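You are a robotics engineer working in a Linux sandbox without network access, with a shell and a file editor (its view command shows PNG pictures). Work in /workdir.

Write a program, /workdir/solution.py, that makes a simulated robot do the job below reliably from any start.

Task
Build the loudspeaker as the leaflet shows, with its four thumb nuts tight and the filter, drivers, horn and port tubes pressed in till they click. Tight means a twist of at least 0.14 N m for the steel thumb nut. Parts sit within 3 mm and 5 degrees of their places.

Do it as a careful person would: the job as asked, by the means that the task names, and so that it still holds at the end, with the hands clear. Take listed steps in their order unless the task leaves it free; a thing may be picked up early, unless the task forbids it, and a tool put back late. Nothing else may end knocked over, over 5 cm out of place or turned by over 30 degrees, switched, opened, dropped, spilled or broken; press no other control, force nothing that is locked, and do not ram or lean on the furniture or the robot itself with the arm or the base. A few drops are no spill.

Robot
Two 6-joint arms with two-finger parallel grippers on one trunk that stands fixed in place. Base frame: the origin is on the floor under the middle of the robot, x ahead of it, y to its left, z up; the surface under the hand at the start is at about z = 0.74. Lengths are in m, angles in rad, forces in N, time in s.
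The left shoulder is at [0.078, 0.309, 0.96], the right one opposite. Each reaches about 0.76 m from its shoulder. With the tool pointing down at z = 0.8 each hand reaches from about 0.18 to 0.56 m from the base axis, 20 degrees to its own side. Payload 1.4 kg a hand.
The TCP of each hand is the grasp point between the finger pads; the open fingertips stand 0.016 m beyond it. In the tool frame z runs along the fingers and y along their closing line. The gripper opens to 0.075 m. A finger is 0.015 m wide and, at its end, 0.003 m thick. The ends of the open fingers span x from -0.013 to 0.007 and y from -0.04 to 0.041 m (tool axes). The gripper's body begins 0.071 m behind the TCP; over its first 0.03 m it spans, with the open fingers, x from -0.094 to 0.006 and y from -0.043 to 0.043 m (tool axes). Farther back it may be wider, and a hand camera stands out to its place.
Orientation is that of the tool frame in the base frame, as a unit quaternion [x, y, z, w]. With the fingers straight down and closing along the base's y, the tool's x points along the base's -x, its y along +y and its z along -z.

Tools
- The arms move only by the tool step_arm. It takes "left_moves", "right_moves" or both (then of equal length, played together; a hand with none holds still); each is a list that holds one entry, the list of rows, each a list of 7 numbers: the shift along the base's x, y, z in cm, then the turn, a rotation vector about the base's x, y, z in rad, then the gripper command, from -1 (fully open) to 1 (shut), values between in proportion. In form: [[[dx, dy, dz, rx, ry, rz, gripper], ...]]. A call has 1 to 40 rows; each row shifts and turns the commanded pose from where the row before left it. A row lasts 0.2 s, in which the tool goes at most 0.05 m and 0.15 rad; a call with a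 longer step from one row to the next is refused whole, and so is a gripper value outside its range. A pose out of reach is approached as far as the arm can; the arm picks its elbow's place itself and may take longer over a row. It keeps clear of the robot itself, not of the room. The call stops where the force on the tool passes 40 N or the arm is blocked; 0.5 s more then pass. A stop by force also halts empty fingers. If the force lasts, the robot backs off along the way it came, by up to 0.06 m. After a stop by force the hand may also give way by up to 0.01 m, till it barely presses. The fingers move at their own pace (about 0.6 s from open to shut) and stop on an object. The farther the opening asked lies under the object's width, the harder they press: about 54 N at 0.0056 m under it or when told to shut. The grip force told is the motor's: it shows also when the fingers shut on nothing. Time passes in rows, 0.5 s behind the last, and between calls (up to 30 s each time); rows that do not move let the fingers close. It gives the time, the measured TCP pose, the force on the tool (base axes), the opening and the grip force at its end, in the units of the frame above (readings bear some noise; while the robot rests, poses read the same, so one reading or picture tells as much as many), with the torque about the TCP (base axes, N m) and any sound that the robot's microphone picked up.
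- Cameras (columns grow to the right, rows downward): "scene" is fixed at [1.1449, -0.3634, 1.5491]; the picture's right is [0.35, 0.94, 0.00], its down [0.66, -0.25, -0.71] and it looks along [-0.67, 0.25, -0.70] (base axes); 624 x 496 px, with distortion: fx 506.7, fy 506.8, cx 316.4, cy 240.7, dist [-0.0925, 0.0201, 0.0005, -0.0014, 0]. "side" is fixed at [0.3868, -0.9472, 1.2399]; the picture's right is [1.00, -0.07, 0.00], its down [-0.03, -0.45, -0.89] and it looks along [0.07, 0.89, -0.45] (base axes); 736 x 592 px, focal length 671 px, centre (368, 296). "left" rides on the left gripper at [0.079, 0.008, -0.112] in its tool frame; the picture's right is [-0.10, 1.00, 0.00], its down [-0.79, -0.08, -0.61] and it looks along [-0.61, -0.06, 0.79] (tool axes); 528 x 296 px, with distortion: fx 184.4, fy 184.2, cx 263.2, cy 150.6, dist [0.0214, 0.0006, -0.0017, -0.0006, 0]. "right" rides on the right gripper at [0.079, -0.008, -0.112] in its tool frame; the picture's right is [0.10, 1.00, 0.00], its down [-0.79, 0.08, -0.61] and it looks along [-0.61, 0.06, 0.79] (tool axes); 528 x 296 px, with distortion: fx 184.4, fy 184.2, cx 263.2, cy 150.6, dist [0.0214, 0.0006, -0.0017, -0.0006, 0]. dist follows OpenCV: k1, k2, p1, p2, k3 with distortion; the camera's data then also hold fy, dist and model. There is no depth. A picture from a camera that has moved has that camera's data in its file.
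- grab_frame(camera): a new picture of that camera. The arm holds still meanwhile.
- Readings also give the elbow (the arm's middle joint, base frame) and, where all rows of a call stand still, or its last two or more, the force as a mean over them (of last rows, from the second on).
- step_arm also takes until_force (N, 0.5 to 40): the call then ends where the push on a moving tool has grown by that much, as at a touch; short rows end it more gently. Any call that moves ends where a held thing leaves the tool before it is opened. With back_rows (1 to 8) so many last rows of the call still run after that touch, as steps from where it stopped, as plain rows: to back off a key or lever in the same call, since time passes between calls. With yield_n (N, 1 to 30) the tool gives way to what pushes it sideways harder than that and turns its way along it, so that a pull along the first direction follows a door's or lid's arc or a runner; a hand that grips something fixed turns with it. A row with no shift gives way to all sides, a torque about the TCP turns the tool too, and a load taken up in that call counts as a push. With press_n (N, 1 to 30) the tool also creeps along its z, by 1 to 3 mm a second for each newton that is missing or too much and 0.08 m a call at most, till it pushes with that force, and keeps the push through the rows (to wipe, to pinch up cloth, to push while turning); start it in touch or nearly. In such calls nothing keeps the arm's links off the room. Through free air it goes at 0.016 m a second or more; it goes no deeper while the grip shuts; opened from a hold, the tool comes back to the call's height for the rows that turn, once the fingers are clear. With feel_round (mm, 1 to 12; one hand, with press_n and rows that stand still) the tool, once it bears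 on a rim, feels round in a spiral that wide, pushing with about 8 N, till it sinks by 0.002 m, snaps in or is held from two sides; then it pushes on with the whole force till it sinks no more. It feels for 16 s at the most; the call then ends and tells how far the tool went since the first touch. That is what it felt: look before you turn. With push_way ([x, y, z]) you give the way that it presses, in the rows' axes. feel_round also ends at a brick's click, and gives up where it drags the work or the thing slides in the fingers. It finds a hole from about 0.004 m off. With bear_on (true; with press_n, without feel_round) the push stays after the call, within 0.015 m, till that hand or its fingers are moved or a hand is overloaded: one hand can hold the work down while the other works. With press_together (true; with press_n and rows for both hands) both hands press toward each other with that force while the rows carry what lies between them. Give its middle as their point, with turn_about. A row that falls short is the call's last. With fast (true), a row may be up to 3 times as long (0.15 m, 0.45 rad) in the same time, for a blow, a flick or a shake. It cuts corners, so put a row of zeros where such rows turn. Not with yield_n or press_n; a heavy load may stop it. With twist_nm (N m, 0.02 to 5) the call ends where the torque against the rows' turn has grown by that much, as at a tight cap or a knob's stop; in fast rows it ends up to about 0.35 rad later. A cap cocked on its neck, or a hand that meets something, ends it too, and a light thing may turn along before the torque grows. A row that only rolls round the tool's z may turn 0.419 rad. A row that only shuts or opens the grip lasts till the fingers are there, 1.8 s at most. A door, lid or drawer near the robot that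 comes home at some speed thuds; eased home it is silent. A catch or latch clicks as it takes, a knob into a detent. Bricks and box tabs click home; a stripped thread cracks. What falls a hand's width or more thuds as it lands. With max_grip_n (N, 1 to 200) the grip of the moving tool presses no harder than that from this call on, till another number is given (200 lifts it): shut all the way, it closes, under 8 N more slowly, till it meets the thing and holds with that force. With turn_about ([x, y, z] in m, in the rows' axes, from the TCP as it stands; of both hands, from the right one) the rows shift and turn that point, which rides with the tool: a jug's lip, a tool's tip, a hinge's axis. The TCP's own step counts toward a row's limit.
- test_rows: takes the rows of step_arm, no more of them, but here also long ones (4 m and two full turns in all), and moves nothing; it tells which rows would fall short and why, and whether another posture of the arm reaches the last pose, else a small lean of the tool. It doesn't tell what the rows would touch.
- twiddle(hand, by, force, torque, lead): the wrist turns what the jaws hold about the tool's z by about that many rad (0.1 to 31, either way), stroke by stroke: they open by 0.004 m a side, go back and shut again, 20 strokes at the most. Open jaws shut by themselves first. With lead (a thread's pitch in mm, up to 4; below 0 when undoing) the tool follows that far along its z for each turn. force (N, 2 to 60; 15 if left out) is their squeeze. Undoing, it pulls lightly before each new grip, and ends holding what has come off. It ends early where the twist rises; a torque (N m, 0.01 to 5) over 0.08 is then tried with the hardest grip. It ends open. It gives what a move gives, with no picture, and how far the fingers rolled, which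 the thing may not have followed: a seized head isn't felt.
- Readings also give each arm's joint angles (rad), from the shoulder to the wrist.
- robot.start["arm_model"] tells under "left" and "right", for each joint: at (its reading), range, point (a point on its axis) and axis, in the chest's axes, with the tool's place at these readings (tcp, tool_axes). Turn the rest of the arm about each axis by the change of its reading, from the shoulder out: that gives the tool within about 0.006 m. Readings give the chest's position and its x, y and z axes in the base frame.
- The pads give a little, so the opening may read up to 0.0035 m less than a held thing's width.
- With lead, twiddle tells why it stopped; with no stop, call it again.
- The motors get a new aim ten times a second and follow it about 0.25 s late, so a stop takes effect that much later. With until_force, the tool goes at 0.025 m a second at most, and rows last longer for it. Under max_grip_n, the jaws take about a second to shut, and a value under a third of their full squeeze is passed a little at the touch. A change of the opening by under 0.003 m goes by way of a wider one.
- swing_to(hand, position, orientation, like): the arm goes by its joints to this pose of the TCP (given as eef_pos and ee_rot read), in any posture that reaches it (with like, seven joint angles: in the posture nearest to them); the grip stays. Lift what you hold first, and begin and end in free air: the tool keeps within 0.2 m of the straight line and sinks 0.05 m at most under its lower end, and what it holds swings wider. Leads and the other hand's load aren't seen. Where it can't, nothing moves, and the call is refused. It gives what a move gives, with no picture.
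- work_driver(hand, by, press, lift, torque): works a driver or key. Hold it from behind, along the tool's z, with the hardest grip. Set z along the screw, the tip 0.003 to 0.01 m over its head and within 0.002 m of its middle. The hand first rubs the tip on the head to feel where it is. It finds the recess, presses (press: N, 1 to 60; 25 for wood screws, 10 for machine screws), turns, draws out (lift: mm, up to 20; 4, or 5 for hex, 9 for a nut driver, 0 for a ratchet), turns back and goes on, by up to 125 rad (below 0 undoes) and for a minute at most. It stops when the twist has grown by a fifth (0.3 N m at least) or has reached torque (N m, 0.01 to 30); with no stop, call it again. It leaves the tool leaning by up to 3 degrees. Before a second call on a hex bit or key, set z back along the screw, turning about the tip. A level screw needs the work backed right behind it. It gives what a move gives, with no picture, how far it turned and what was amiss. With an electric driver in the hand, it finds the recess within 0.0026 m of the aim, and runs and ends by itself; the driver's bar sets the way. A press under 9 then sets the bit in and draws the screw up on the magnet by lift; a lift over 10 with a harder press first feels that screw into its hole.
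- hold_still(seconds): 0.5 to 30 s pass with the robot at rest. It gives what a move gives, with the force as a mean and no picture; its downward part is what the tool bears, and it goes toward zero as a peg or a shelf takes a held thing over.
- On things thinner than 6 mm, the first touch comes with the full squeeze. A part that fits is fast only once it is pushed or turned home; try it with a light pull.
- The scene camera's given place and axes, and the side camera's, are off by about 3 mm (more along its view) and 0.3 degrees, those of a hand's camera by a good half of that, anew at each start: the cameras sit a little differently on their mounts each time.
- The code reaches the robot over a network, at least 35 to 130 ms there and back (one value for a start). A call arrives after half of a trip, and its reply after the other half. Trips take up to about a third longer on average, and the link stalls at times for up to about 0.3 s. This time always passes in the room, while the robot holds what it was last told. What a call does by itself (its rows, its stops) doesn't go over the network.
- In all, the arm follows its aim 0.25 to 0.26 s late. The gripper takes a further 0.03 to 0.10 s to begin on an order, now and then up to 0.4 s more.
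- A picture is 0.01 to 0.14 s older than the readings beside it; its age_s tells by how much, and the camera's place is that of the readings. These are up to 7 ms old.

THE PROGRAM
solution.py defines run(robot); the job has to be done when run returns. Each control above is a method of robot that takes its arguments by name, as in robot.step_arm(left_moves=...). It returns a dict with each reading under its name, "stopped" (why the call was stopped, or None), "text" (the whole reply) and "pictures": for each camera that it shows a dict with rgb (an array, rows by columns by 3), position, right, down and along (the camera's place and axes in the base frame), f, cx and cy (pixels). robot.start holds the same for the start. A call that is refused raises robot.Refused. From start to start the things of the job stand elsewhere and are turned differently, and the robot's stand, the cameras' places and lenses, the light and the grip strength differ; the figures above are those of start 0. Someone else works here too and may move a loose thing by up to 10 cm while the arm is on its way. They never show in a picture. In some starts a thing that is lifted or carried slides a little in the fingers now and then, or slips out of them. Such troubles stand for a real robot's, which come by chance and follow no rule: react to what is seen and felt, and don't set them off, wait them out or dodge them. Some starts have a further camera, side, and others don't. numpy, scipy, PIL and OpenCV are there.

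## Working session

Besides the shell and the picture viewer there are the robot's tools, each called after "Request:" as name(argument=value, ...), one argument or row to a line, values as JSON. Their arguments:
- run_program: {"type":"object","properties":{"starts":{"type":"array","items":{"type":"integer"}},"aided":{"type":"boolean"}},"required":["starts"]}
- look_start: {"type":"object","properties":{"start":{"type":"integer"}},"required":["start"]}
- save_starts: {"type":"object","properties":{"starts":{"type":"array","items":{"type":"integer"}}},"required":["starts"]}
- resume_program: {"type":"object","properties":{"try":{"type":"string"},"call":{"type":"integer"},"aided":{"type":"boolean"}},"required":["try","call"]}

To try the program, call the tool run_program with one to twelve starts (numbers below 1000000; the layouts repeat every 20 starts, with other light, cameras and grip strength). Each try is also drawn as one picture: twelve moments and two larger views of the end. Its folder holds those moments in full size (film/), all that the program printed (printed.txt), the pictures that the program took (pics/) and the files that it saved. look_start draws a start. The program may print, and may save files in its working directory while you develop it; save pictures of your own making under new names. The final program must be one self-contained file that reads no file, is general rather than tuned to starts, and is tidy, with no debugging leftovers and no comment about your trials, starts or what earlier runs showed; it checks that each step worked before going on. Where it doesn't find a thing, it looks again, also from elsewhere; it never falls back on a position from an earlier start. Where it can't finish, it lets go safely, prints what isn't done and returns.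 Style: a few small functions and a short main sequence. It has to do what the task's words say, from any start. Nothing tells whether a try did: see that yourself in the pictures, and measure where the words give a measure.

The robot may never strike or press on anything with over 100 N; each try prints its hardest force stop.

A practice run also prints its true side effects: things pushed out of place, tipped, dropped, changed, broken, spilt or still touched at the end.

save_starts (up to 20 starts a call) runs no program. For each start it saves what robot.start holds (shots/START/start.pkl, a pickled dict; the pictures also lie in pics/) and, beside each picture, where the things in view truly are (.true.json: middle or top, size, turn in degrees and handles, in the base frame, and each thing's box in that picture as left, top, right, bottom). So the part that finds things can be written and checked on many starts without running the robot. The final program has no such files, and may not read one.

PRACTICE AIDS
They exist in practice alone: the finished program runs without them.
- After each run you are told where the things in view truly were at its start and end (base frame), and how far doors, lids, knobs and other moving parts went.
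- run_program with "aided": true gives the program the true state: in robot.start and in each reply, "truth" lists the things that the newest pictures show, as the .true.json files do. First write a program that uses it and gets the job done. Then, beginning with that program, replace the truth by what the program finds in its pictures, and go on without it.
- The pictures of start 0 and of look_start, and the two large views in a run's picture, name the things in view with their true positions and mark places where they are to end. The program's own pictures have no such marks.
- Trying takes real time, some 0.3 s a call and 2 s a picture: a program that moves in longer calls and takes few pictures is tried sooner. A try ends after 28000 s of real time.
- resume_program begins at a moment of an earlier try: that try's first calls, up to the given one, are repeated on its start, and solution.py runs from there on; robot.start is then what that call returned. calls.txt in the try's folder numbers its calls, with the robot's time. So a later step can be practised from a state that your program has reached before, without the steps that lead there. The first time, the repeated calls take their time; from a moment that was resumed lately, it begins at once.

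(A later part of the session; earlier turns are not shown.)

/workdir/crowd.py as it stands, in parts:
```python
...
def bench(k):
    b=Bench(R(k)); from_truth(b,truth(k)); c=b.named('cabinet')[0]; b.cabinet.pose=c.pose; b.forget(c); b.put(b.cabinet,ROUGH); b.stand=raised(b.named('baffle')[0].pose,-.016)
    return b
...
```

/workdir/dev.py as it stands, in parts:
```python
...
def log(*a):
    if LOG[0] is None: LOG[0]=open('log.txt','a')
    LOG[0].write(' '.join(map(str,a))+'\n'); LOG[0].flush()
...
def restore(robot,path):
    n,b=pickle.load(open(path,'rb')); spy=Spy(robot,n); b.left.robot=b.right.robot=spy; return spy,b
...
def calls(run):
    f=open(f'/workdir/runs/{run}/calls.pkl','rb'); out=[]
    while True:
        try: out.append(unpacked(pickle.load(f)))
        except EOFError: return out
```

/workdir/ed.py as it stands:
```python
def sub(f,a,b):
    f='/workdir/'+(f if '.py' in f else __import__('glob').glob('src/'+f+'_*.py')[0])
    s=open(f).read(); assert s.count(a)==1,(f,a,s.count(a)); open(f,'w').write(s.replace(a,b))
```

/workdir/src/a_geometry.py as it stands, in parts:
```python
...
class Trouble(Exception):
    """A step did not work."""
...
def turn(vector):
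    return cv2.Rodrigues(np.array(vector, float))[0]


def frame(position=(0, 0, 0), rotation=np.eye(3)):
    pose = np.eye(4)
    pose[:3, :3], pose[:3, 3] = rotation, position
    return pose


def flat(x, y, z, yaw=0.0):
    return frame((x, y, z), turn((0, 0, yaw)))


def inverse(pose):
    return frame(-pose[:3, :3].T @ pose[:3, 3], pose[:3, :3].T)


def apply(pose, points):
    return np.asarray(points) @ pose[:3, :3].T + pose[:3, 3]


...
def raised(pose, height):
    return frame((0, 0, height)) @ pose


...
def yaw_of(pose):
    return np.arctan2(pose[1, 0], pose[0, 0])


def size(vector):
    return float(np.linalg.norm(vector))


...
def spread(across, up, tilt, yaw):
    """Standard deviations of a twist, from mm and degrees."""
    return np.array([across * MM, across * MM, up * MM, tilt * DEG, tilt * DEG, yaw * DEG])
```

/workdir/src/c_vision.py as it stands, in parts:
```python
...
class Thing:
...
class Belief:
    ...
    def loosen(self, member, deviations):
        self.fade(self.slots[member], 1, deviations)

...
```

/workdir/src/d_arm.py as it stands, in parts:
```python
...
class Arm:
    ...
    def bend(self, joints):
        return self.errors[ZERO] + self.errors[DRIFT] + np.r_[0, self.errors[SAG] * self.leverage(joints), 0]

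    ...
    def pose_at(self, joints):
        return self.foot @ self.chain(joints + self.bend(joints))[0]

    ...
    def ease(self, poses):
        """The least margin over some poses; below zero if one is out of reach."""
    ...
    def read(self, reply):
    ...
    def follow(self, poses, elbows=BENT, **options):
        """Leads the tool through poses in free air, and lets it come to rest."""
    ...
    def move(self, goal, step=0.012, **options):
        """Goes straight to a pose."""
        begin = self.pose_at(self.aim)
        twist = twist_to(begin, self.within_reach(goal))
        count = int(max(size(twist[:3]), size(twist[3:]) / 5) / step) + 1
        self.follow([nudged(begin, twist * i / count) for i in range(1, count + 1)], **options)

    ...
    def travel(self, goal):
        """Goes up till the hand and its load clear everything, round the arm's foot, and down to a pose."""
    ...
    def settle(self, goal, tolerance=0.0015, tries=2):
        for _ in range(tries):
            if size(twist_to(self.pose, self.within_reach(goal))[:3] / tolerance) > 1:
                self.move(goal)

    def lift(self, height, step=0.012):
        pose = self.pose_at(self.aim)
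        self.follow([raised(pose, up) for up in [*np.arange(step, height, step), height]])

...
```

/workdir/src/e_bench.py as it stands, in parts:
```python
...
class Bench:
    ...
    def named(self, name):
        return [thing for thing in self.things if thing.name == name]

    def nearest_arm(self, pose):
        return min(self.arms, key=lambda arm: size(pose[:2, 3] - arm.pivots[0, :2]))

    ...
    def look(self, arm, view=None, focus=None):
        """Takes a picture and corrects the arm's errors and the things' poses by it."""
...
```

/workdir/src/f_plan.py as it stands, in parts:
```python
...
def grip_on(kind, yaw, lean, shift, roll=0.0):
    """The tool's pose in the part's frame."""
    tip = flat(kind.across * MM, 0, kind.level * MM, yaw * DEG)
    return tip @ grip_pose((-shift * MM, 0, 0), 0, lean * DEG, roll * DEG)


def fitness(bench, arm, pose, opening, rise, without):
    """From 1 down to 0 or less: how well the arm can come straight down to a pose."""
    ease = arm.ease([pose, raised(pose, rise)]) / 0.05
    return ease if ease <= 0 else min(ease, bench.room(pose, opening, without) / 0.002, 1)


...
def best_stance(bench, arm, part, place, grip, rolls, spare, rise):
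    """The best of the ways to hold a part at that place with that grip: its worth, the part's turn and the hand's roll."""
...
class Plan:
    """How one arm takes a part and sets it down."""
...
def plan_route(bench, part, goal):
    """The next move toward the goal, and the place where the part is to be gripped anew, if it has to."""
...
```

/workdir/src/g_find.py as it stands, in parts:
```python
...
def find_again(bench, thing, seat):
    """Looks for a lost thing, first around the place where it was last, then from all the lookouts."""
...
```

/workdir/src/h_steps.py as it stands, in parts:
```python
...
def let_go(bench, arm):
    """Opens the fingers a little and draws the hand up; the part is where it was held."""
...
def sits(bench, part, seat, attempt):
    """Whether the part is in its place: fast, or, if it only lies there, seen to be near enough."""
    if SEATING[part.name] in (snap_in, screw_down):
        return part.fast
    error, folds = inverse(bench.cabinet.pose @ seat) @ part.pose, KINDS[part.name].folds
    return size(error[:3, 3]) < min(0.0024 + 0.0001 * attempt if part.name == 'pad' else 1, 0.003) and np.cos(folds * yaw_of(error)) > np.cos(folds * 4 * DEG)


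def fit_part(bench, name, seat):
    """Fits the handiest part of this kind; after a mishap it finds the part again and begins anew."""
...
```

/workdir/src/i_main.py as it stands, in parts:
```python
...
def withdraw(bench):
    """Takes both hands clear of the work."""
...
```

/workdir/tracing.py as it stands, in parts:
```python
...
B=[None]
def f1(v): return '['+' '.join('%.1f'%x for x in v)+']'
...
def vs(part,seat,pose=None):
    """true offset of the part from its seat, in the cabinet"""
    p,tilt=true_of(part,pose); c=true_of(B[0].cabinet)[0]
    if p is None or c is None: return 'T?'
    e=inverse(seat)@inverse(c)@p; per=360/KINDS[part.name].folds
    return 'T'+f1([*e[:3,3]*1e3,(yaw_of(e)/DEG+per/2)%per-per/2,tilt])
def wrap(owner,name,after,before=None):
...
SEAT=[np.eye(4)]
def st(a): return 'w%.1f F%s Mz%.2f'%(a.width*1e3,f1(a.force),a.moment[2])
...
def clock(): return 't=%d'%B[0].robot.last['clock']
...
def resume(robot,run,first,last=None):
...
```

View /workdir/v/bin.png

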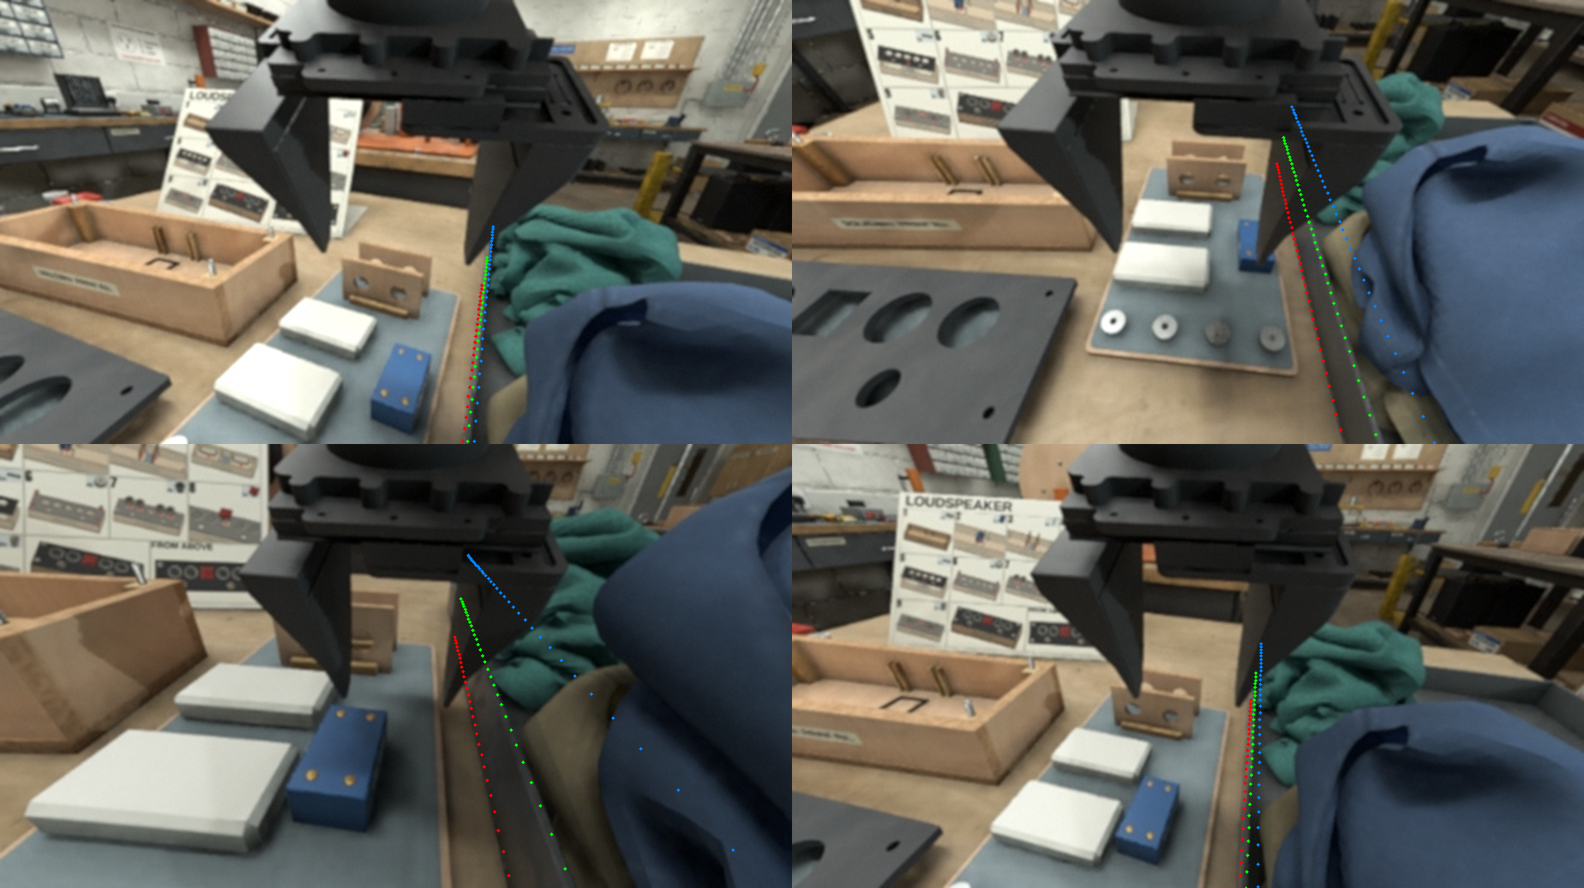

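```bash
cd /workdir; cp -r src old/src_030; cat > t.py <<'E'
from ed import sub
sub('a','from itertools import islice','from itertools import islice, product')
sub('b','''    s.box((-300, outward * (y + 27), 0), (300, outward * 400, 100))
''','''    for gap, height in ((27, 50), (45, 100)):
        s.box((-300, outward * (y + gap), 0), (300, outward * 400, height))
''')
sub('f','''LEANS = (12, 18, 6, 23, 0, 27, 31, 34, 37, 40, 43)
''','''LEANS = (12, 18, 6, 23, 0, 27, 31, 34, 37, 40, 43)
# Among close neighbours the fingers open less, and at last may nudge them aside: the spare, and what it is worth.
CRAMPED = [(-1, 0.1), (2, 0.3), (4, 0.45)]
''')
sub('f','''    spare = kind.play if size((source - goal)[:2, 3]) < 0.03 and part.name == 'pad' else kind.spare
''','''    spares = [(kind.play, 1)] if in_chamber(part.name, source, goal) else [*CRAMPED, (kind.spare, 1)]
''')
sub('f','''        if worth * there > best.worth:
            here, facing, roll = best_stance(bench, arm, part, source @ lower, grip, kind.rolls, spare, 0.01)
            if worth * there * here > best.worth:
                best = Plan(worth * there * here, arm, facing, lower @ grip_on(kind, *grip, roll), lower @ grip_on(kind, *grip), landing @ spin, spare)
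    return best
''','''        for spare, weight in spares if worth * there > best.worth else []:
            here, facing, roll = best_stance(bench, arm, part, source @ lower, grip, kind.rolls, spare, 0.01)
            if worth * there * here <= best.worth:
                break
            if worth * there * here * weight > best.worth:
                best = Plan(worth * there * here * weight, arm, facing, lower @ grip_on(kind, *grip, roll),
                            lower @ grip_on(kind, *grip), landing @ spin, max(spare, 1.5))
    return best
''')
sub('f','''def plan_move(''','''def in_chamber(name, pose, goal):
    return name == 'pad' and size((pose - goal)[:2, 3]) < 0.04


def plan_move(''')
sub('f','''def plan_strokes(''','''def shove_path(pad, goal, yaw, lean, roll):
    """The shut hand's poses over a pad's chamber, over and beside the pad, and where it has pushed it to the middle."""
    kind, (x, y) = KINDS['pad'], (inverse(goal) @ pad.pose)[:2, 3]
    touch = flat(np.sign(x) * (kind.width / 2 + 3.5 + 0.1 * roll) * MM, y, 0) @ grip_on(kind, yaw, lean, 3, roll * np.sign(x * yaw))
    beside = goal @ flat(x + np.sign(x) * 0.004, 0, 0) @ touch
    return goal @ flat(0, y, 0.06) @ grip_on(kind, yaw, lean, 3), raised(beside, 0.016), beside, goal @ touch


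def plan_shove(bench, arm, pad, goal):
    """The yaw, lean and roll with which the shut hand can best push a pad across its chamber."""
    def worth(way):
        _, _, beside, home = shove_path(pad, goal, *way)
        return (1 - 0.01 * sum(way[1:])) * min(fitness(bench, arm, beside, 0, 0.016, pad), fitness(bench, arm, home, 0, 0, pad))

    best = max(product((90, -90), LEANS, range(0, 25, 3)), key=worth)
    if worth(best) <= 0:
        raise Trouble('there is no room to push the pad')
    return best


def plan_strokes(''')
sub('h','''    arm.settle(raised(part.pose @ plan.take, 0.035), 0.007, 1)
''','''    arm.settle(raised(part.pose @ plan.take, 0.035), plan.spare * MM, 1)
''')
sub('h','''    let_go(bench, arm)
    if part.name == 'brace':   # its height shows only from the side
''','''    let_go(bench, arm)
    inspect(bench, arm, part, seat)


def inspect(bench, arm, part, seat):
    """Looks how the part sits in its seat."""
    if part.name == 'brace':   # its height shows only from the side
''')
sub('h','''    """Sets the held part into its seat in the cabinet, lets go, and looks how it sits."""''','''    """Sets the held part into its seat in the cabinet and lets go."""''')
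sub('h','''    bench.belief.loosen(cabinet, spread(1, 0.1, 0.02, 0.3))
    part.pose = flat(*part.pose[:2, 3], (cabinet.pose @ seat)[2, 3], yaw_of(part.pose))
''','''    bench.belief.loosen(bench.cabinet, spread(1, 0.1, 0.02, 0.3))
    part.pose = flat(*part.pose[:2, 3], (bench.cabinet.pose @ seat)[2, 3], yaw_of(part.pose))
''')
sub('h','''def on_stud(''','''def shove(bench, pad, seat):
    """Pushes a pad that lies to one side of its chamber to the middle with the shut fingers."""
    arm = bench.nearest_arm(pad.pose)
    way = plan_shove(bench, arm, pad, bench.cabinet.pose @ seat)
    bench.use(arm)
    arm.opening = 0
    arm.travel(shove_path(pad, bench.cabinet.pose @ seat, *way)[0])
    for stage, step in enumerate((0.008, 0.004, 0.002), 1):
        bench.look(arm)
        path = shove_path(pad, bench.cabinet.pose @ seat, *way)
        arm.move(path[stage], step)
        arm.settle(path[stage], (0.001, 0.003, 0.003))
    for pose in path[2::-1]:
        arm.move(pose, 0.008)
    pad.pose = frame((path[3] - path[2])[:3, 3] * (1 - 0.004 / size((path[3] - path[2])[:3, 3]))) @ pad.pose
    inspect(bench, arm, pad, seat)


def on_stud(''')
sub('h','''    plan, spot = plan_route(bench, part, bench.cabinet.pose @ seat)
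''','''    goal = bench.cabinet.pose @ seat
    if in_chamber(part.name, part.pose, goal) and abs((inverse(goal) @ part.pose)[0, 3]) > 0.0018:
        return shove(bench, part, seat)
    plan, spot = plan_route(bench, part, goal)
''')
E
python3 t.py; cat >> tracing.py <<'E'
def a_shove(r,s,b,p,seat):
    e=inverse(seat)@inverse(b.cabinet.pose)@p.pose
    log(n(),clock(),'SHOVED seen',f1([*e[:3,3]*1e3,(yaw_of(e)/DEG+45)%90-45]),vs(p,seat))
wrap(dev,'shove',a_shove,lambda b,p,seat:log(n(),clock(),'SHOVE from',f1((inverse(seat)@inverse(b.cabinet.pose)@p.pose)[:3,3]*1e3),vs(p,seat)))
wrap(dev,'plan_shove',lambda r,s,*a:log('  way',r))
def resume_lost(robot,run,first,last=None):
    """from a later call than the checkpoint's, with that step's part unknown"""
    spy,b=restore(robot,f'/workdir/runs/{run}/ck_{first}.pkl'); b.robot=spy; B[0]=b
    b.cabinet.shape.fitted=[(SHAPES[name],p) for (name,_),(_,p) in zip(LEAFLET,b.cabinet.shape.fitted)]
    for t in b.things:
        if t is not b.cabinet: t.shape=SHAPES[t.name]
    for a in b.arms: a.slack=np.zeros(6); a.read(robot.start); a.aim=a.joints; a.strain=np.zeros(6); a.opening=a.width
    keep=[t for t in b.named(LEAFLET[first][0])][1:] if False else []
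    goal=b.cabinet.pose@LEAFLET[first][1]; name=LEAFLET[first][0]
    part=min(b.named(name),key=lambda t:size(t.pose[:2,3]-(0.3,goal[1,3]))); part.pose=goal
    try:
        SEAT[0]=LEAFLET[first][1]; dev.find_again(b,part,SEAT[0])
        for step in LEAFLET[first:last]: dev.fit_part(b,*step)
        dev.withdraw(b)
    except Exception: log('CRASH',traceback.format_exc()); print('CRASH',traceback.format_exc()[-300:])
E
cat > t2.py <<'E'
from padplan import *
for k in (19,15,4,10,0,7):
    b=bench(k)
    for n,seat in LEAFLET[3:5]:
        goal=b.cabinet.pose@seat; pad=b.named('pad')[0]; out=[]
        for x in (-14,-8,-3,3,8,14):
            pad.pose=goal@flat(x*MM,0,0); t=time.time()
            try: out.append((x,plan_shove(b,b.nearest_arm(goal),pad,goal)))
            except Trouble: out.append((x,None))
        print(k,seat[1,3],out,'%.1f'%(time.time()-t),flush=True)
E
(python3 t2.py > /tmp/c3.txt &  timeout 500 python3 crowd.py filter,horn 12 4 10 19 0 > /tmp/c2.txt; wait); cat /tmp/c3.txt /tmp/c2.txt
```

```text
19 0.106 [(-14, None), (-8, None), (-3, None), (3, (-90, 12, 24)), (8, (-90, 18, 24)), (14, (-90, 23, 21))] 0.5
19 -0.106 [(-14, None), (-8, (90, 27, 12)), (-3, (90, 12, 6)), (3, (90, 6, 12)), (8, (90, 6, 12)), (14, (90, 6, 15))] 1.2
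15 0.106 [(-14, None), (-8, (-90, 37, 15)), (-3, (-90, 31, 9)), (3, (-90, 12, 21)), (8, (-90, 12, 24)), (14, (-90, 18, 18))] 0.8
15 -0.106 [(-14, None), (-8, None), (-3, (90, 0, 3)), (3, (-90, 6, 12)), (8, (90, 6, 15)), (14, (90, 6, 15))] 1.2
4 0.106 [(-14, None), (-8, (-90, 34, 12)), (-3, (-90, 34, 9)), (3, (-90, 12, 21)), (8, (-90, 12, 24)), (14, (-90, 18, 18))] 0.8
4 -0.106 [(-14, None), (-8, None), (-3, (90, 6, 3)), (3, (-90, 6, 12)), (8, (90, 6, 15)), (14, (90, 6, 15))] 1.1
10 0.106 [(-14, None), (-8, (-90, 37, 15)), (-3, (-90, 37, 12)), (3, (-90, 12, 24)), (8, (-90, 12, 24)), (14, (-90, 18, 18))] 0.7
10 -0.106 [(-14, None), (-8, None), (-3, (90, 6, 3)), (3, (90, 6, 15)), (8, (90, 6, 15)), (14, (90, 6, 15))] 1.0
0 0.106 [(-14, None), (-8, None), (-3, None), (3, (-90, 12, 24)), (8, (-90, 18, 24)), (14, (-90, 23, 21))] 0.6
0 -0.106 [(-14, None), (-8, (90, 23, 12)), (-3, (90, 6, 6)), (3, (90, 6, 9)), (8, (90, 6, 12)), (14, (90, 6, 15))] 1.3
7 0.106 [(-14, None), (-8, (-90, 34, 12)), (-3, (-90, 34, 9)), (3, (-90, 12, 21)), (8, (-90, 12, 21)), (14, (-90, 18, 18))] 0.9
7 -0.106 [(-14, None), (-8, (90, 6, 9)), (-3, (90, 0, 6)), (3, (90, 6, 9)), (8, (90, 6, 12)), (14, (90, 6, 15))] 2.3
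4 0 filter [ 484. -437.] gap 1
4 0 filter [ 491. -433.] gap 1
10 0 filter [ 475. -435.] gap 4
10 14 horn [705. 327.] gap 6
10 14 horn [714. 225.] gap 23
19 14 horn [728. 225.] gap 44
0 14 horn [730. 247.] gap 57
{(0, 'filter'): (3, 48), (14, 'horn'): (4, 48)} 20.83315110206604
```

```bash
cd /workdir; cat > t.py <<'E'
from ed import sub
sub('f','''    touch = flat(np.sign(x) * (kind.width / 2 + 3.5 + 0.1 * roll) * MM, y, 0) @ grip_on(kind, yaw, lean, 3, roll * np.sign(x * yaw))
    beside = goal @ flat(x + np.sign(x) * 0.004, 0, 0) @ touch
    return goal @ flat(0, y, 0.06) @ grip_on(kind, yaw, lean, 3), raised(beside, 0.016), beside, goal @ touch
''','''    home = goal @ flat(np.sign(x) * (kind.width / 2 + 3.3 + 0.06 * roll) * MM, y, 0.002)
    grip = grip_on(kind, yaw, lean, 3, roll * np.sign(x * yaw))
    beside = home @ flat(x + np.sign(x) * 0.002, 0, 0) @ grip
    return goal @ flat(0, y, 0.06) @ grip_on(kind, yaw, lean, 3), raised(beside, 0.012), beside, home @ grip
''')
sub('f','fitness(bench, arm, beside, 0, 0.016, pad)','fitness(bench, arm, beside, 0, 0.01, pad)')
sub('f','range(0, 25, 3)','range(0, 25, 2)')
sub('h','''    pad.pose = frame((path[3] - path[2])[:3, 3] * (1 - 0.004 / size((path[3] - path[2])[:3, 3]))) @ pad.pose
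''','''    pad.pose = frame(0.7 * (path[3] - path[2])[:3, 3]) @ pad.pose
''')
E
python3 t.py; python3 t2.py
```

```text
19 0.106 [(-14, None), (-8, None), (-3, None), (3, (90, 6, 22)), (8, (-90, 18, 24)), (14, (-90, 18, 24))] 1.2
19 -0.106 [(-14, (-90, 6, 10)), (-8, (90, 18, 8)), (-3, (90, 0, 2)), (3, (-90, 0, 12)), (8, (90, 6, 12)), (14, (90, 6, 14))] 1.8
15 0.106 [(-14, None), (-8, (-90, 37, 12)), (-3, (-90, 27, 4)), (3, (-90, 12, 20)), (8, (-90, 12, 22)), (14, (-90, 12, 22))] 1.2
15 -0.106 [(-14, None), (-8, (90, 6, 4)), (-3, (90, 6, 2)), (3, (-90, 0, 12)), (8, (90, 6, 14)), (14, (90, 6, 14))] 1.6
4 0.106 [(-14, None), (-8, (-90, 34, 10)), (-3, (-90, 27, 4)), (3, (-90, 12, 20)), (8, (-90, 12, 22)), (14, (-90, 12, 22))] 1.1
4 -0.106 [(-14, None), (-8, (90, 6, 4)), (-3, (90, 6, 2)), (3, (-90, 0, 12)), (8, (90, 6, 14)), (14, (90, 6, 16))] 1.7
10 0.106 [(-14, (-90, 40, 18)), (-8, (-90, 37, 12)), (-3, (-90, 27, 4)), (3, (-90, 12, 22)), (8, (-90, 12, 24)), (14, (-90, 12, 24))] 1.3
10 -0.106 [(-14, None), (-8, (-90, 6, 4)), (-3, (90, 12, 2)), (3, (-90, 0, 14)), (8, (90, 6, 14)), (14, (90, 6, 16))] 1.6
0 0.106 [(-14, None), (-8, None), (-3, (-90, 40, 6)), (3, (90, 6, 22)), (8, (-90, 18, 22)), (14, (-90, 18, 24))] 0.8
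0 -0.106 [(-14, (-90, 6, 10)), (-8, (90, 6, 6)), (-3, (90, 0, 2)), (3, (-90, 0, 12)), (8, (90, 6, 10)), (14, (90, 6, 12))] 1.9
7 0.106 [(-14, None), (-8, (-90, 34, 10)), (-3, (-90, 27, 4)), (3, (-90, 6, 22)), (8, (-90, 6, 24)), (14, (-90, 6, 24))] 1.3
7 -0.106 [(-14, (90, 27, 14)), (-8, (90, 0, 6)), (-3, (90, 0, 2)), (3, (90, 0, 8)), (8, (90, 0, 10)), (14, (90, 6, 12))] 2.2
```

```bash
cd /workdir; cat > t.py <<'E'
from ed import sub
sub('f','''return (1 - 0.01 * sum(way[1:])) * min(''','''return -0.005 * way[1] - 0.015 * way[2] + min(''')
sub('f','''    if worth(best) <= 0:
''','''    if worth(best) < -2:   # a wall that is just grazed only guides the hand
''')
E
python3 t.py; python3 t2.py | head -4; cat rel.py; cat > solution.py <<'E'
import sys; sys.path.insert(0,'/workdir')
import tracing
def run(robot): tracing.resume_lost(robot,'030_start35',4,5)
E
sed -n '170,182p' runs/030_start35/calls.txt | cut -c1-150
```

```text
19 0.106 [(-14, None), (-8, None), (-3, (-90, 34, 2)), (3, (-90, 27, 18)), (8, (-90, 31, 18)), (14, (-90, 23, 22))] 0.7
19 -0.106 [(-14, (-90, 6, 10)), (-8, (90, 18, 8)), (-3, (90, 0, 2)), (3, (90, 12, 8)), (8, (90, 12, 10)), (14, (90, 6, 14))] 1.7
15 0.106 [(-14, (-90, 37, 16)), (-8, (-90, 37, 12)), (-3, (-90, 27, 4)), (3, (-90, 34, 6)), (8, (-90, 27, 10)), (14, (-90, 23, 16))] 1.3
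15 -0.106 [(-14, (-90, 0, 6)), (-8, (90, 6, 4)), (-3, (90, 6, 2)), (3, (-90, 0, 12)), (8, (90, 12, 12)), (14, (90, 6, 14))] 1.7
import sys,glob,pickle,numpy as np
from scipy.spatial.transform import Rotation as R
for d in sorted(sum((glob.glob('runs/%s_*'%r) for r in sys.argv[1:]),[])):
    try: f=open(d+'/calls.pkl','rb')
    except OSError: continue
    C=[]
    while True:
        try: n,k,r=pickle.load(f); r.pop('pictures',None); C.append((n,k,r))
        except Exception: break
    out=[]
    for i in range(2,len(C)-2):
        n,k,r=C[i]
        if n!='step_arm' or 'max_grip_n' not in k: continue
        h='left' if 'left_moves' in k else 'right'; cmd=(1-k[h+'_moves'][0][-1][6])/2*75
        p=next((c[2] for c in C[i-1::-1] if h+'_gripper_width' in c[2]))
        if not(.047<p[h+'_gripper_width']<.0503 and cmd>52 and r[h+'_eef_pos'][2]<.81 and r[h+'_eef_pos'][0]>.48): continue
        lean=np.degrees(np.arccos(-R.from_quat(r[h+'_ee_rot']).as_matrix()[2,2]))
        if lean>26: out.append('%s%.0f cmd%.1f w%.1f g%.0f'%(h[0],lean,cmd,r[h+'_gripper_width']*1e3,r[h+'_grip_force']))
    print(d[5:],' | '.join(out))
170 294.8 s step_arm
171 294.9 s grab_frame
172 297.7 s step_arm
173 299.0 s step_arm
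174 300.6 s step_arm
175 302.4 s step_arm
176 304.2 s step_arm
177 305.2 s step_arm
178 308.1 s step_arm
179 308.2 s grab_frame
180 311.2 s step_arm
181 311.3 s grab_frame
182 322.4 s step_armTraceback (most recent call last):
  File "/workdir/t2.py", line 10, in <module>
    print(k,seat[1,3],out,'%.1f'%(time.time()-t),flush=True)
    ~~~~~^^^^^^^^^^^^^^^^^^^^^^^^^^^^^^^^^^^^^^^^^^^^^^^^^^^
BrokenPipeError: [Errno 32] Broken pipe
Exception ignored on flushing sys.stdout:
BrokenPipeError: [Errno 32] Broken pipe
```

Request:
resume_program(
  try="030_start35",
  call=177,
  aided=true,
)

```text
start 35: the program ran to its end; ended at 367 s after 33 calls; force stops 0; side effects: none; picture: runs/031_start35/film.png
truly, at the start (base frame, m): plywood speaker cabinet middle [0.556, -0.077, 0.787], turned -83.0 degrees; plywood brace middle [0.623, -0.405, 0.78], turned -90.0 degrees; felt pad middle [0.563, -0.368, 0.758], turned -90.0 degrees; plywood brace middle [0.67, -0.405, 0.78], turned -90.0 degrees; felt pad middle [0.487, -0.368, 0.758], turned -90.0 degrees; speaker baffle middle [0.383, -0.08, 0.768], turned -90.0 degrees; filter module middle [0.525, -0.469, 0.761], turned -90.0 degrees; steel thumb nut middle [0.419, -0.333, 0.754], turned -90.0 degrees; steel thumb nut middle [0.419, -0.381, 0.754], turned -90.0 degrees; steel thumb nut middle [0.419, -0.429, 0.754], turned -90.0 degrees; steel thumb nut middle [0.419, -0.477, 0.754], turned -90.0 degrees; cone driver middle [0.45, 0.205, 0.77], turned -90.0 degrees; cone driver middle [0.45, 0.295, 0.77], turned -90.0 degrees; cone driver middle [0.545, 0.205, 0.77], turned -90.0 degrees; cone driver middle [0.545, 0.295, 0.77], turned -90.0 degrees; treble horn middle [0.645, 0.25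, 0.77], turned -90.0 degrees
truly, at the end (base frame, m): plywood speaker cabinet middle [0.556, -0.077, 0.787], turned -83.0 degrees; plywood brace middle [0.552, -0.045, 0.784], turned 7.0 degrees; felt pad middle [0.569, -0.183, 0.762], turned 97.0 degrees; plywood brace middle [0.56, -0.108, 0.784], turned 7.0 degrees; felt pad middle [0.543, 0.029, 0.762], turned 98.0 degrees; speaker baffle middle [0.383, -0.08, 0.768], turned -90.0 degrees; filter module middle [0.556, -0.077, 0.765], turned -84.0 degrees; steel thumb nut middle [0.413, -0.331, 0.754], turned -89.0 degrees; steel thumb nut middle [0.414, -0.379, 0.754], turned -89.0 degrees; steel thumb nut middle [0.414, -0.427, 0.754], turned -89.0 degrees; steel thumb nut middle [0.415, -0.475, 0.754], turned -89.0 degrees; cone driver middle [0.45, 0.205, 0.77], turned -90.0 degrees; cone driver middle [0.45, 0.295, 0.77], turned -90.0 degrees; cone driver middle [0.545, 0.205, 0.77], turned -90.0 degrees; cone driver middle [0.545, 0.295, 0.77], turned -90.0 degrees; treble horn middle [0.645, 0.25, 0.77], turned -90.0 degrees
```

```bash
cd /workdir; cat runs/031_start35/log.txt | cut -c1-200
```

```text
  #163 look r 0.81/1168  [0.5 -0.3 0.6 -0.1 -0.1 0.1] 
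  #165 look r 0.80/846  [0.3 -0.4 -0.4 -0.1 0.1 0.0] 
  guess 0.84 [579.1 -178.5 752.2]
#165 t=310 FOUND pad [579.1 -178.5 752.2] was [571.6 -179.4 752.1] true [576.0 -181.0 752.0 0.0]
== checkpoint 4 at call 165 t=310.9
#165 t=310 SHOVE from [7.8 -0.1 -0.0] T[7.2 0.3 0.0 0.0 0.0]
  way (90, 6, 14)
  #167 look r 0.81/778  [-0.1 -1.0 -0.1 -0.1 0.0 -0.0] 
  #170 look r 0.85/392  [0.4 -0.7 0.3 0.1 -0.1 -0.0] 
  #172 look r 0.84/313  [-0.4 1.1 -1.0 0.0 0.1 0.1] 
  #180 look r 0.82/1353  [0.2 -0.2 0.4 -0.1 -0.1 0.0] pad 0.86/163
#180 t=338 SHOVED seen [2.8 -0.2 -0.1 0.2] T[2.1 -0.0 0.0 0.0 0.0]
#180 t=338 SHOVE from [2.8 -0.2 -0.1] T[2.1 -0.0 0.0 0.0 0.0]
  way (-90, 0, 12)
  #182 look r 0.80/851  [0.1 0.1 0.0 -0.0 -0.1 0.1] 
  #184 look r 0.83/611  [0.2 0.3 -0.8 -0.2 -0.1 0.2] 
  #186 look r 0.81/570  [0.7 -0.9 0.8 0.1 -0.2 -0.1] 
  #193 look r 0.82/1329  [0.2 -0.1 0.3 -0.0 -0.1 0.1] pad 0.83/139
#193 t=364 SHOVED seen [0.5 -0.6 -0.1 0.0] T[-0.0 -0.8 0.0 0.0 0.0]
```

```bash
cd /workdir; cat > t.py <<'E'
from ed import sub
sub('f','kind.width / 2 + 3.3 + 0.06 * roll','kind.width / 2 + 2.8 + 0.06 * roll')
sub('f','np.sign(x) * 0.002, 0, 0','np.sign(x) * 0.0025, 0, 0')
sub('h','''def let_go(bench, arm):''','''def ease_up(arm, height, step):
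    """Raises the fingertips slowly and straight. Where reach is short, the hand leans over as they rise."""
    tip = arm.pose_at(arm.aim) @ frame(TIP)
    rate = 5 if arm.ease([raised(tip, height) @ frame(-TIP)]) < 0 else 0
    arm.follow([raised(tip, up) @ frame(rotation=turn((0, -rate * up, 0))) @ frame(-TIP) for up in np.arange(step, height + step / 2, step)])


def let_go(bench, arm):''')
sub('h','''        arm.lift(0.004, 0.001)
        arm.lift(0.01, 0.002)
''','''        ease_up(arm, 0.004, 0.001)
        ease_up(arm, 0.01, 0.002)
''')
E
python3 t.py; cat >> tracing.py <<'E'
def a_ease(r,s,a,h,step):
    c=B[0].cabinet.pose@SEAT[0]; p=[t for t in B[0].named('pad')]
    log('  ',n(),'eased',f1(apply(inverse(c)@a.pose,TIP)*1e3),'lean %.1f elbow %.2f'%(np.degrees(np.arccos(-a.pose[2,2])),(a.joints+a.bend(a.joints))[2]),vs(Thing('pad',c),SEAT[0]),st(a))
wrap(dev,'ease_up',a_ease)
E
cat > solution.py <<'E'
import sys; sys.path.insert(0,'/workdir')
import tracing
def run(robot): tracing.resume(robot,'030_start99',3,4)
E
```

```text
(no output)
```

Request:
resume_program(
  try="030_start99",
  call=131,
  aided=true,
)

```text
start 99: the program ran to its end; ended at 371 s after 98 calls; force stops 0; side effects: none; picture: runs/032_start99/film.png
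truly, at the start (base frame, m): plywood speaker cabinet middle [0.563, -0.069, 0.787], turned -95.0 degrees; plywood brace middle [0.623, -0.405, 0.78], turned -90.0 degrees; felt pad middle [0.563, -0.368, 0.758], turned -90.0 degrees; plywood brace middle [0.67, -0.405, 0.78], turned -90.0 degrees; felt pad middle [0.487, -0.368, 0.758], turned -90.0 degrees; speaker baffle middle [0.383, -0.08, 0.768], turned -90.0 degrees; filter module middle [0.525, -0.469, 0.761], turned -90.0 degrees; steel thumb nut middle [0.419, -0.333, 0.754], turned -90.0 degrees; steel thumb nut middle [0.419, -0.381, 0.754], turned -90.0 degrees; steel thumb nut middle [0.419, -0.429, 0.754], turned -90.0 degrees; steel thumb nut middle [0.419, -0.477, 0.754], turned -90.0 degrees; cone driver middle [0.45, 0.205, 0.77], turned -90.0 degrees; cone driver middle [0.45, 0.295, 0.77], turned -90.0 degrees; cone driver middle [0.545, 0.205, 0.77], turned -90.0 degrees; cone driver middle [0.545, 0.295, 0.77], turned -90.0 degrees; treble horn middle [0.645, 0.25, 0.77], turned -90.0 degrees
truly, at the end (base frame, m): plywood speaker cabinet middle [0.562, -0.069, 0.787], turned -95.0 degrees; plywood brace middle [0.565, -0.037, 0.784], turned -5.0 degrees; felt pad middle [0.557, -0.364, 0.758], turned -88.0 degrees; plywood brace middle [0.559, -0.101, 0.784], turned -5.0 degrees; felt pad middle [0.57, 0.034, 0.762], turned 84.0 degrees; speaker baffle middle [0.383, -0.08, 0.768], turned -90.0 degrees; filter module middle [0.562, -0.069, 0.765], turned -96.0 degrees; steel thumb nut middle [0.414, -0.331, 0.754], turned -89.0 degrees; steel thumb nut middle [0.415, -0.38, 0.754], turned -89.0 degrees; steel thumb nut middle [0.416, -0.428, 0.754], turned -89.0 degrees; steel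 thumb nut middle [0.416, -0.476, 0.754], turned -89.0 degrees; cone driver middle [0.45, 0.205, 0.77], turned -90.0 degrees; cone driver middle [0.45, 0.295, 0.77], turned -90.0 degrees; cone driver middle [0.545, 0.205, 0.77], turned -90.0 degrees; cone driver middle [0.545, 0.295, 0.77], turned -90.0 degrees; treble horn middle [0.645, 0.25, 0.77], turned -90.0 degrees
Trying again: neither arm can bring the pad to its place.
```

```bash
cd /workdir; cat runs/032_start99/log.txt | cut -c1-200
```

```text
== checkpoint 3 at call 131 t=210.5
#131 t=210 TAKE pad right worth 0.87 lean 12 drop 0 [480.7 -366.1 748.0]
  opening pad 7.0
  #133 look r 0.83/596  [2.4 -2.4 -1.5 -0.1 -0.1 -0.5] pad 0.85/168
  #135 look r 0.83/525  [1.2 -0.9 -0.5 0.0 -0.0 -0.3] pad 0.84/155
  #139 taken [0.9 0.6 0.2] w49.1 F[-0.4 0.2 0.2] Mz-0.02 tilt 0
  #143 look r 0.85/490  [-0.6 -0.2 0.4 -0.1 0.0 -0.0] 
  #143 held 0.79/130 [0.1 0.0 0.3 0.2 -0.6 -0.1] vs grasp [0.1 0.3 -0.6]
  #143 lined [-1.0 0.0 23.7] cab [-180.7 -113.2 44.6] T[-181.1 -112.8 44.0 5.0 0.0]
  #144 let go at [-179.5 -111.4 21.7] T[-179.2 -111.6 21.0 5.0 1.0] w49.1 F[0.3 -0.5 2.8] Mz0.08
  opening pad 7.0
   #146 eased [-179.8 -115.5 35.0] lean 11.4 elbow 1.69 T[-179.2 -111.6 21.0 5.0 0.0] w64.0 F[-5.3 -2.9 -0.9] Mz0.00
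   #147 eased [-180.0 -115.2 44.2] lean 11.4 elbow 1.67 T[-179.2 -111.6 21.0 5.0 0.0] w64.0 F[-0.3 0.0 -1.4] Mz0.03
  #149 look r 0.83/834  [0.1 0.0 0.2 -0.1 -0.1 0.0] pad 0.80/165
#149 t=250 TAKE pad left worth 0.39 lean 40 drop 0 [376.9 -59.4 773.2]
  opening pad 7.0
  #152 look l 0.76/742  [2.1 -1.3 -0.8 0.1 -0.0 -0.1] pad 0.66/136
  #154 look l 0.76/623  [0.4 -0.3 -0.1 0.2 0.3 0.0] pad 0.64/110
  #155 taken [-0.8 0.2 -0.3] w48.7 F[-0.5 0.5 2.4] Mz0.04 tilt 0
  #158 look l 0.52/597 BAD(u0.77) [-5.0 3.7 -1.4 1.8 0.9 -1.3] cab 0.35/299
  #160 look l 0.69/607  [-5.4 -0.2 -0.7 0.3 -0.0 -0.6] cab 0.64/291
  #160 held 0.63/84 [-0.4 -0.2 -0.6 -0.0 0.2 0.2] vs grasp [-0.4 -0.6 0.2]
  #162 look l 0.64/119  [-1.0 0.3 1.2 0.2 0.0 -0.0] cab 0.59/80
  #163 lined [-0.1 0.8 3.9] cab [0.1 -0.8 3.9] T[-1.1 -1.7 4.0 -1.0 0.0]
  #165 look l 0.83/84  [-0.5 -0.6 0.5 -0.0 -0.0 -0.1] 
  #177 look l 0.73/602  [-0.7 -1.6 -0.3 -0.0 -0.2 -0.3] cab 0.67/295
  #177 held 0.48/86 [0.0 0.0 0.0 0.0 0.0 0.0] vs grasp [-0.4 -0.6 0.2]
  #179 look l 0.57/253  [-0.3 0.5 1.1 0.2 -0.1 -0.0] cab 0.53/216
  #181 lined [0.5 -1.5 6.3] cab [-0.5 1.5 6.3] T[-2.3 0.2 7.0 -1.0 0.0]
  #183 look l 0.80/83  [-0.9 0.3 0.7 0.0 0.1 -0.1] 
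  #191 let go at [-1.5 -0.6 0.2] T[-3.0 -2.9 1.0 -1.0 0.0] w48.7 F[-5.2 0.9 0.0] Mz0.04
  opening pad 1.5
   #193 eased [0.2 11.9 11.8] lean 40.9 elbow 0.63 T[-1.0 -2.7 0.0 -1.0 0.0] w53.7 F[5.1 -1.1 0.1] Mz-0.01
   #194 eased [-0.9 12.5 21.5] lean 43.9 elbow 0.69 T[-1.0 -2.7 0.0 -1.0 0.0] w53.7 F[5.3 -0.7 -0.3] Mz-0.02
  #197 look l 0.75/1050  [1.6 0.1 0.2 -0.0 -0.3 0.2] pad 0.82/160
#197 t=315 SET pad seen [-2.1 -2.8 0.3 -1.0] T[-1.0 -2.7 0.0 -1.0 0.0] 
#197 t=315 SHOVE from [-2.1 -2.8 0.3] T[-1.0 -2.7 0.0 -1.0 0.0]
  way (-90, 23, 0)
  #199 look l 0.53/879 BAD(u0.76) [-6.6 5.6 -4.2 1.7 1.5 0.1] cab 0.44/414
  #202 look l 0.77/656  [0.5 -0.1 1.2 -0.0 -0.3 -0.1] 
  #204 look l 0.76/508  [0.1 0.0 0.5 -0.0 0.0 -0.0] 
  #210 look l 0.75/1088  [0.7 -1.0 -0.2 0.0 -0.1 0.1] pad 0.80/161
#210 t=333 SHOVED seen [-2.0 -2.8 0.3 -1.2] T[-1.0 -2.7 0.0 -1.0 0.0]
#210 t=333 SHOVE from [-2.0 -2.8 0.3] T[-1.0 -2.7 0.0 -1.0 0.0]
  way (-90, 31, 2)
  #212 look l 0.75/830  [-4.3 0.6 -4.1 0.5 0.9 -0.2] 
  #216 look l 0.74/619  [2.2 -1.4 3.2 -0.2 -0.7 0.1] 
  #218 look l 0.76/358  [0.6 -0.3 0.2 -0.0 -0.1 0.0] 
  #224 look l 0.75/1099  [0.6 -1.2 -0.1 0.0 -0.1 0.0] pad 0.80/162
#224 t=352 SHOVED seen [-1.4 -3.0 0.2 -1.2] T[-1.0 -2.7 0.0 -1.0 0.0]
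PRINT Trying again: neither arm can bring the pad to its place.
#224 t=352 TROUBLE dev.Trouble: neither arm can bring the pad to its place < plan_route < move_part < fit_part
  #226 look l 0.74/959  [0.0 1.3 -0.0 0.2 0.1 0.1] 
  STRAY right tray [-7.3 -1.6 4.5]
  #228 look l 0.76/1161  [0.6 -0.1 -1.2 -0.1 -0.1 -0.1] 
  guess 0.77 [562.6 35.8 752.6]
#228 t=365 FOUND pad [562.6 35.8 752.6] was [562.5 35.8 752.9] true [570.0 34.0 752.0 0.0]
```

```bash
cd /workdir; cat > t.py <<'E'
import sys
from dev import *
c=calls(sys.argv[1]); n0=int(sys.argv[2]); seat=flat(0,float(sys.argv[5]),.012)
for i in range(int(sys.argv[3])-n0,int(sys.argv[4])-n0):
    name,k,r=c[i]
    if name!='step_arm': print(i+n0,name); continue
    h='left' if 'left_moves' in k else 'right'
    T=r['truth']; P=lambda n:[flat(*t['centre'][:2],t['foot_top_z'][0],(t['yaw']+90)*DEG) for t in T if n in t['name']]
    cab=P('cabinet')[0]; e=min((inverse(cab@seat)@p for p in P('pad')),key=lambda e:size(e[:3,3]))
    rows=np.array(k[h+'_moves'][0])
    print(i+n0,len(rows),'cmd',rows[:,:3].sum(0)*10,'true',e[:3,3]*1e3,'tcp',np.array(r[h+'_eef_pos'])*1e3,'F',r[h+'_contact_force'],'elbow',r[h+'_joint angles'][3],'w',r[h+'_gripper_width'])
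E
python3 t.py 032_start99 131 160 196 .106
```

```text
160 grab_frame
161 8 cmd [ 15.7   1.9 -78. ] true [ 1.  -2.5  5. ] tcp [587.3  45.1 791. ] F [-12.9, 2.6, 1.2] elbow 0.595 w 0.0487
162 grab_frame
163 2 cmd [-3.5 -3.9  5.5] true [-1.1 -1.7  4. ] tcp [583.7  43.  790.3] F [8.3, -2.2, 0.5] elbow 0.613 w 0.0487
164 3 cmd [ -0.9   4.9 -13.2] true [-2.2 -0.8  0. ] tcp [581.7  46.5 785. ] F [5.4, -1.8, 1.6] elbow 0.661 w 0.0487
165 grab_frame
166 2 cmd [-2.1 -4.9 14.4] true [-3.2 -0.9  2. ] tcp [579.1  44.2 787.8] F [-0.6, 1.4, -1.0] elbow 0.663 w 0.0487
167 3 cmd [  0.8   2.  -14.8] true [-2.2 -0.8  0. ] tcp [580.5  44.6 784.7] F [5.9, -0.5, 2.4] elbow 0.665 w 0.0487
168 2 cmd [-1.5 -2.3 14.2] true [-3.1 -1.9  4. ] tcp [578.9  43.3 789.8] F [-2.7, 0.8, -0.4] elbow 0.667 w 0.0487
169 3 cmd [  1.2   1.9 -14.3] true [-1.1 -1.7  0. ] tcp [582.5  43.  785.4] F [6.6, -2.5, 1.0] elbow 0.644 w 0.0487
170 2 cmd [ 0.6  1.8 14.4] true [-3.1 -1.9  5. ] tcp [580.6  44.7 791.3] F [11.3, -1.7, -1.2] elbow 0.658 w 0.0487
171 3 cmd [  0.8   1.8 -14.4] true [-2.2 -0.8  0. ] tcp [580.4  45.9 784.5] F [-7.0, 2.6, 0.6] elbow 0.672 w 0.0487
172 2 cmd [-3.  -5.5 14.2] true [-3.2 -0.9  2. ] tcp [578.6  44.  787.9] F [-12.2, 3.2, 0.7] elbow 0.663 w 0.0487
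173 3 cmd [  1.3   2.  -14.3] true [-2.2 -0.8  0. ] tcp [579.7  44.5 784.8] F [-5.5, 1.9, 0.4] elbow 0.672 w 0.0487
174 2 cmd [-1.6 -2.7 14.3] true [-3.1 -1.9  2. ] tcp [578.9  42.3 788. ] F [3.9, -0.7, -1.4] elbow 0.663 w 0.0487
175 3 cmd [  1.3   2.  -14.3] true [-3.  -2.9  0. ] tcp [579.5  42.7 784.9] F [8.5, -1.8, 1.7] elbow 0.668 w 0.0487
176 11 cmd [-13.9  -1.6  77.3] true [-17.8  -6.2  67. ] tcp [564.2  42.5 853.9] F [-11.7, 2.0, -2.2] elbow 0.675 w 0.0487
177 grab_frame
178 7 cmd [ 18.1   4.5 -65.6] true [-0.  -2.6  9. ] tcp [584.6  44.4 794.9] F [2.0, -0.9, 0.4] elbow 0.627 w 0.0487
179 grab_frame
180 2 cmd [-4.1 -0.3 -5.3] true [-2.1 -1.8  0. ] tcp [580.5  44.7 785.4] F [-10.2, 2.1, -0.3] elbow 0.663 w 0.0487
181 2 cmd [1.  2.1 3. ] true [-2.3  0.2  7. ] tcp [582.1  46.8 791.8] F [-8.9, 1.7, -0.7] elbow 0.639 w 0.0487
182 3 cmd [-0.6 -3.8 -7. ] true [-2.2 -0.8  1. ] tcp [581.7  44.9 785.9] F [-5.4, 1.5, 0.6] elbow 0.646 w 0.0487
183 grab_frame
184 2 cmd [-1.5 -3.9 14.1] true [-3.2 -0.9  5. ] tcp [579.4  43.5 790.5] F [-2.5, 1.6, -0.6] elbow 0.649 w 0.0487
185 3 cmd [  1.3   2.  -14.2] true [-3.1 -1.9  0. ] tcp [579.9  44.  785.1] F [-3.6, 1.7, -0.3] elbow 0.661 w 0.0487
186 2 cmd [-1.4 -2.4 14.4] true [-3.  -2.9  7. ] tcp [579.6  42.3 792.7] F [-2.7, 1.7, -1.8] elbow 0.642 w 0.0487
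187 3 cmd [  1.2   2.  -14.4] true [-2.  -2.8  0. ] tcp [580.6  42.9 785.1] F [-0.6, 0.1, 1.5] elbow 0.658 w 0.0487
188 2 cmd [-0.7 -1.  14.4] true [-4. -3.  4.] tcp [578.4  42.1 790.2] F [7.6, -2.4, -0.6] elbow 0.667 w 0.0487
189 3 cmd [  1.2   2.1 -14.4] true [-0.9 -3.7  0. ] tcp [581.   42.9 785.5] F [-5.3, 1.4, -0.1] elbow 0.672 w 0.0487
190 2 cmd [ 0.2  0.8 14.5] true [-3.  -2.9 10. ] tcp [580.5  43.6 796.1] F [4.6, -1.2, -0.9] elbow 0.648 w 0.0487
191 3 cmd [  0.9   2.  -14.5] true [-3.  -2.9  1. ] tcp [581.   44.3 785.6] F [-5.2, 0.9, 0.0] elbow 0.646 w 0.0487
192 1 cmd [0. 0. 0.] true [-1.  -2.7  0. ] tcp [583.6  43.9 786.6] F [-5.0, 1.6, 0.5] elbow 0.637 w 0.0537
193 5 cmd [ 1.7 -0.5 11.8] true [-1.  -2.7  0. ] tcp [582.6  44.1 789.3] F [5.1, -1.1, 0.1] elbow 0.653 w 0.0537
194 6 cmd [-0.5  1.3  9.7] true [-1.  -2.7  0. ] tcp [581.1  46.2 798.7] F [5.3, -0.7, -0.3] elbow 0.714 w 0.0537
195 7 cmd [-12.7  -6.2  65.6] true [-1.  -2.7  0. ] tcp [570.6  41.  864.8] F [-2.0, 1.0, -1.3] elbow 0.653 w 0.0537
```

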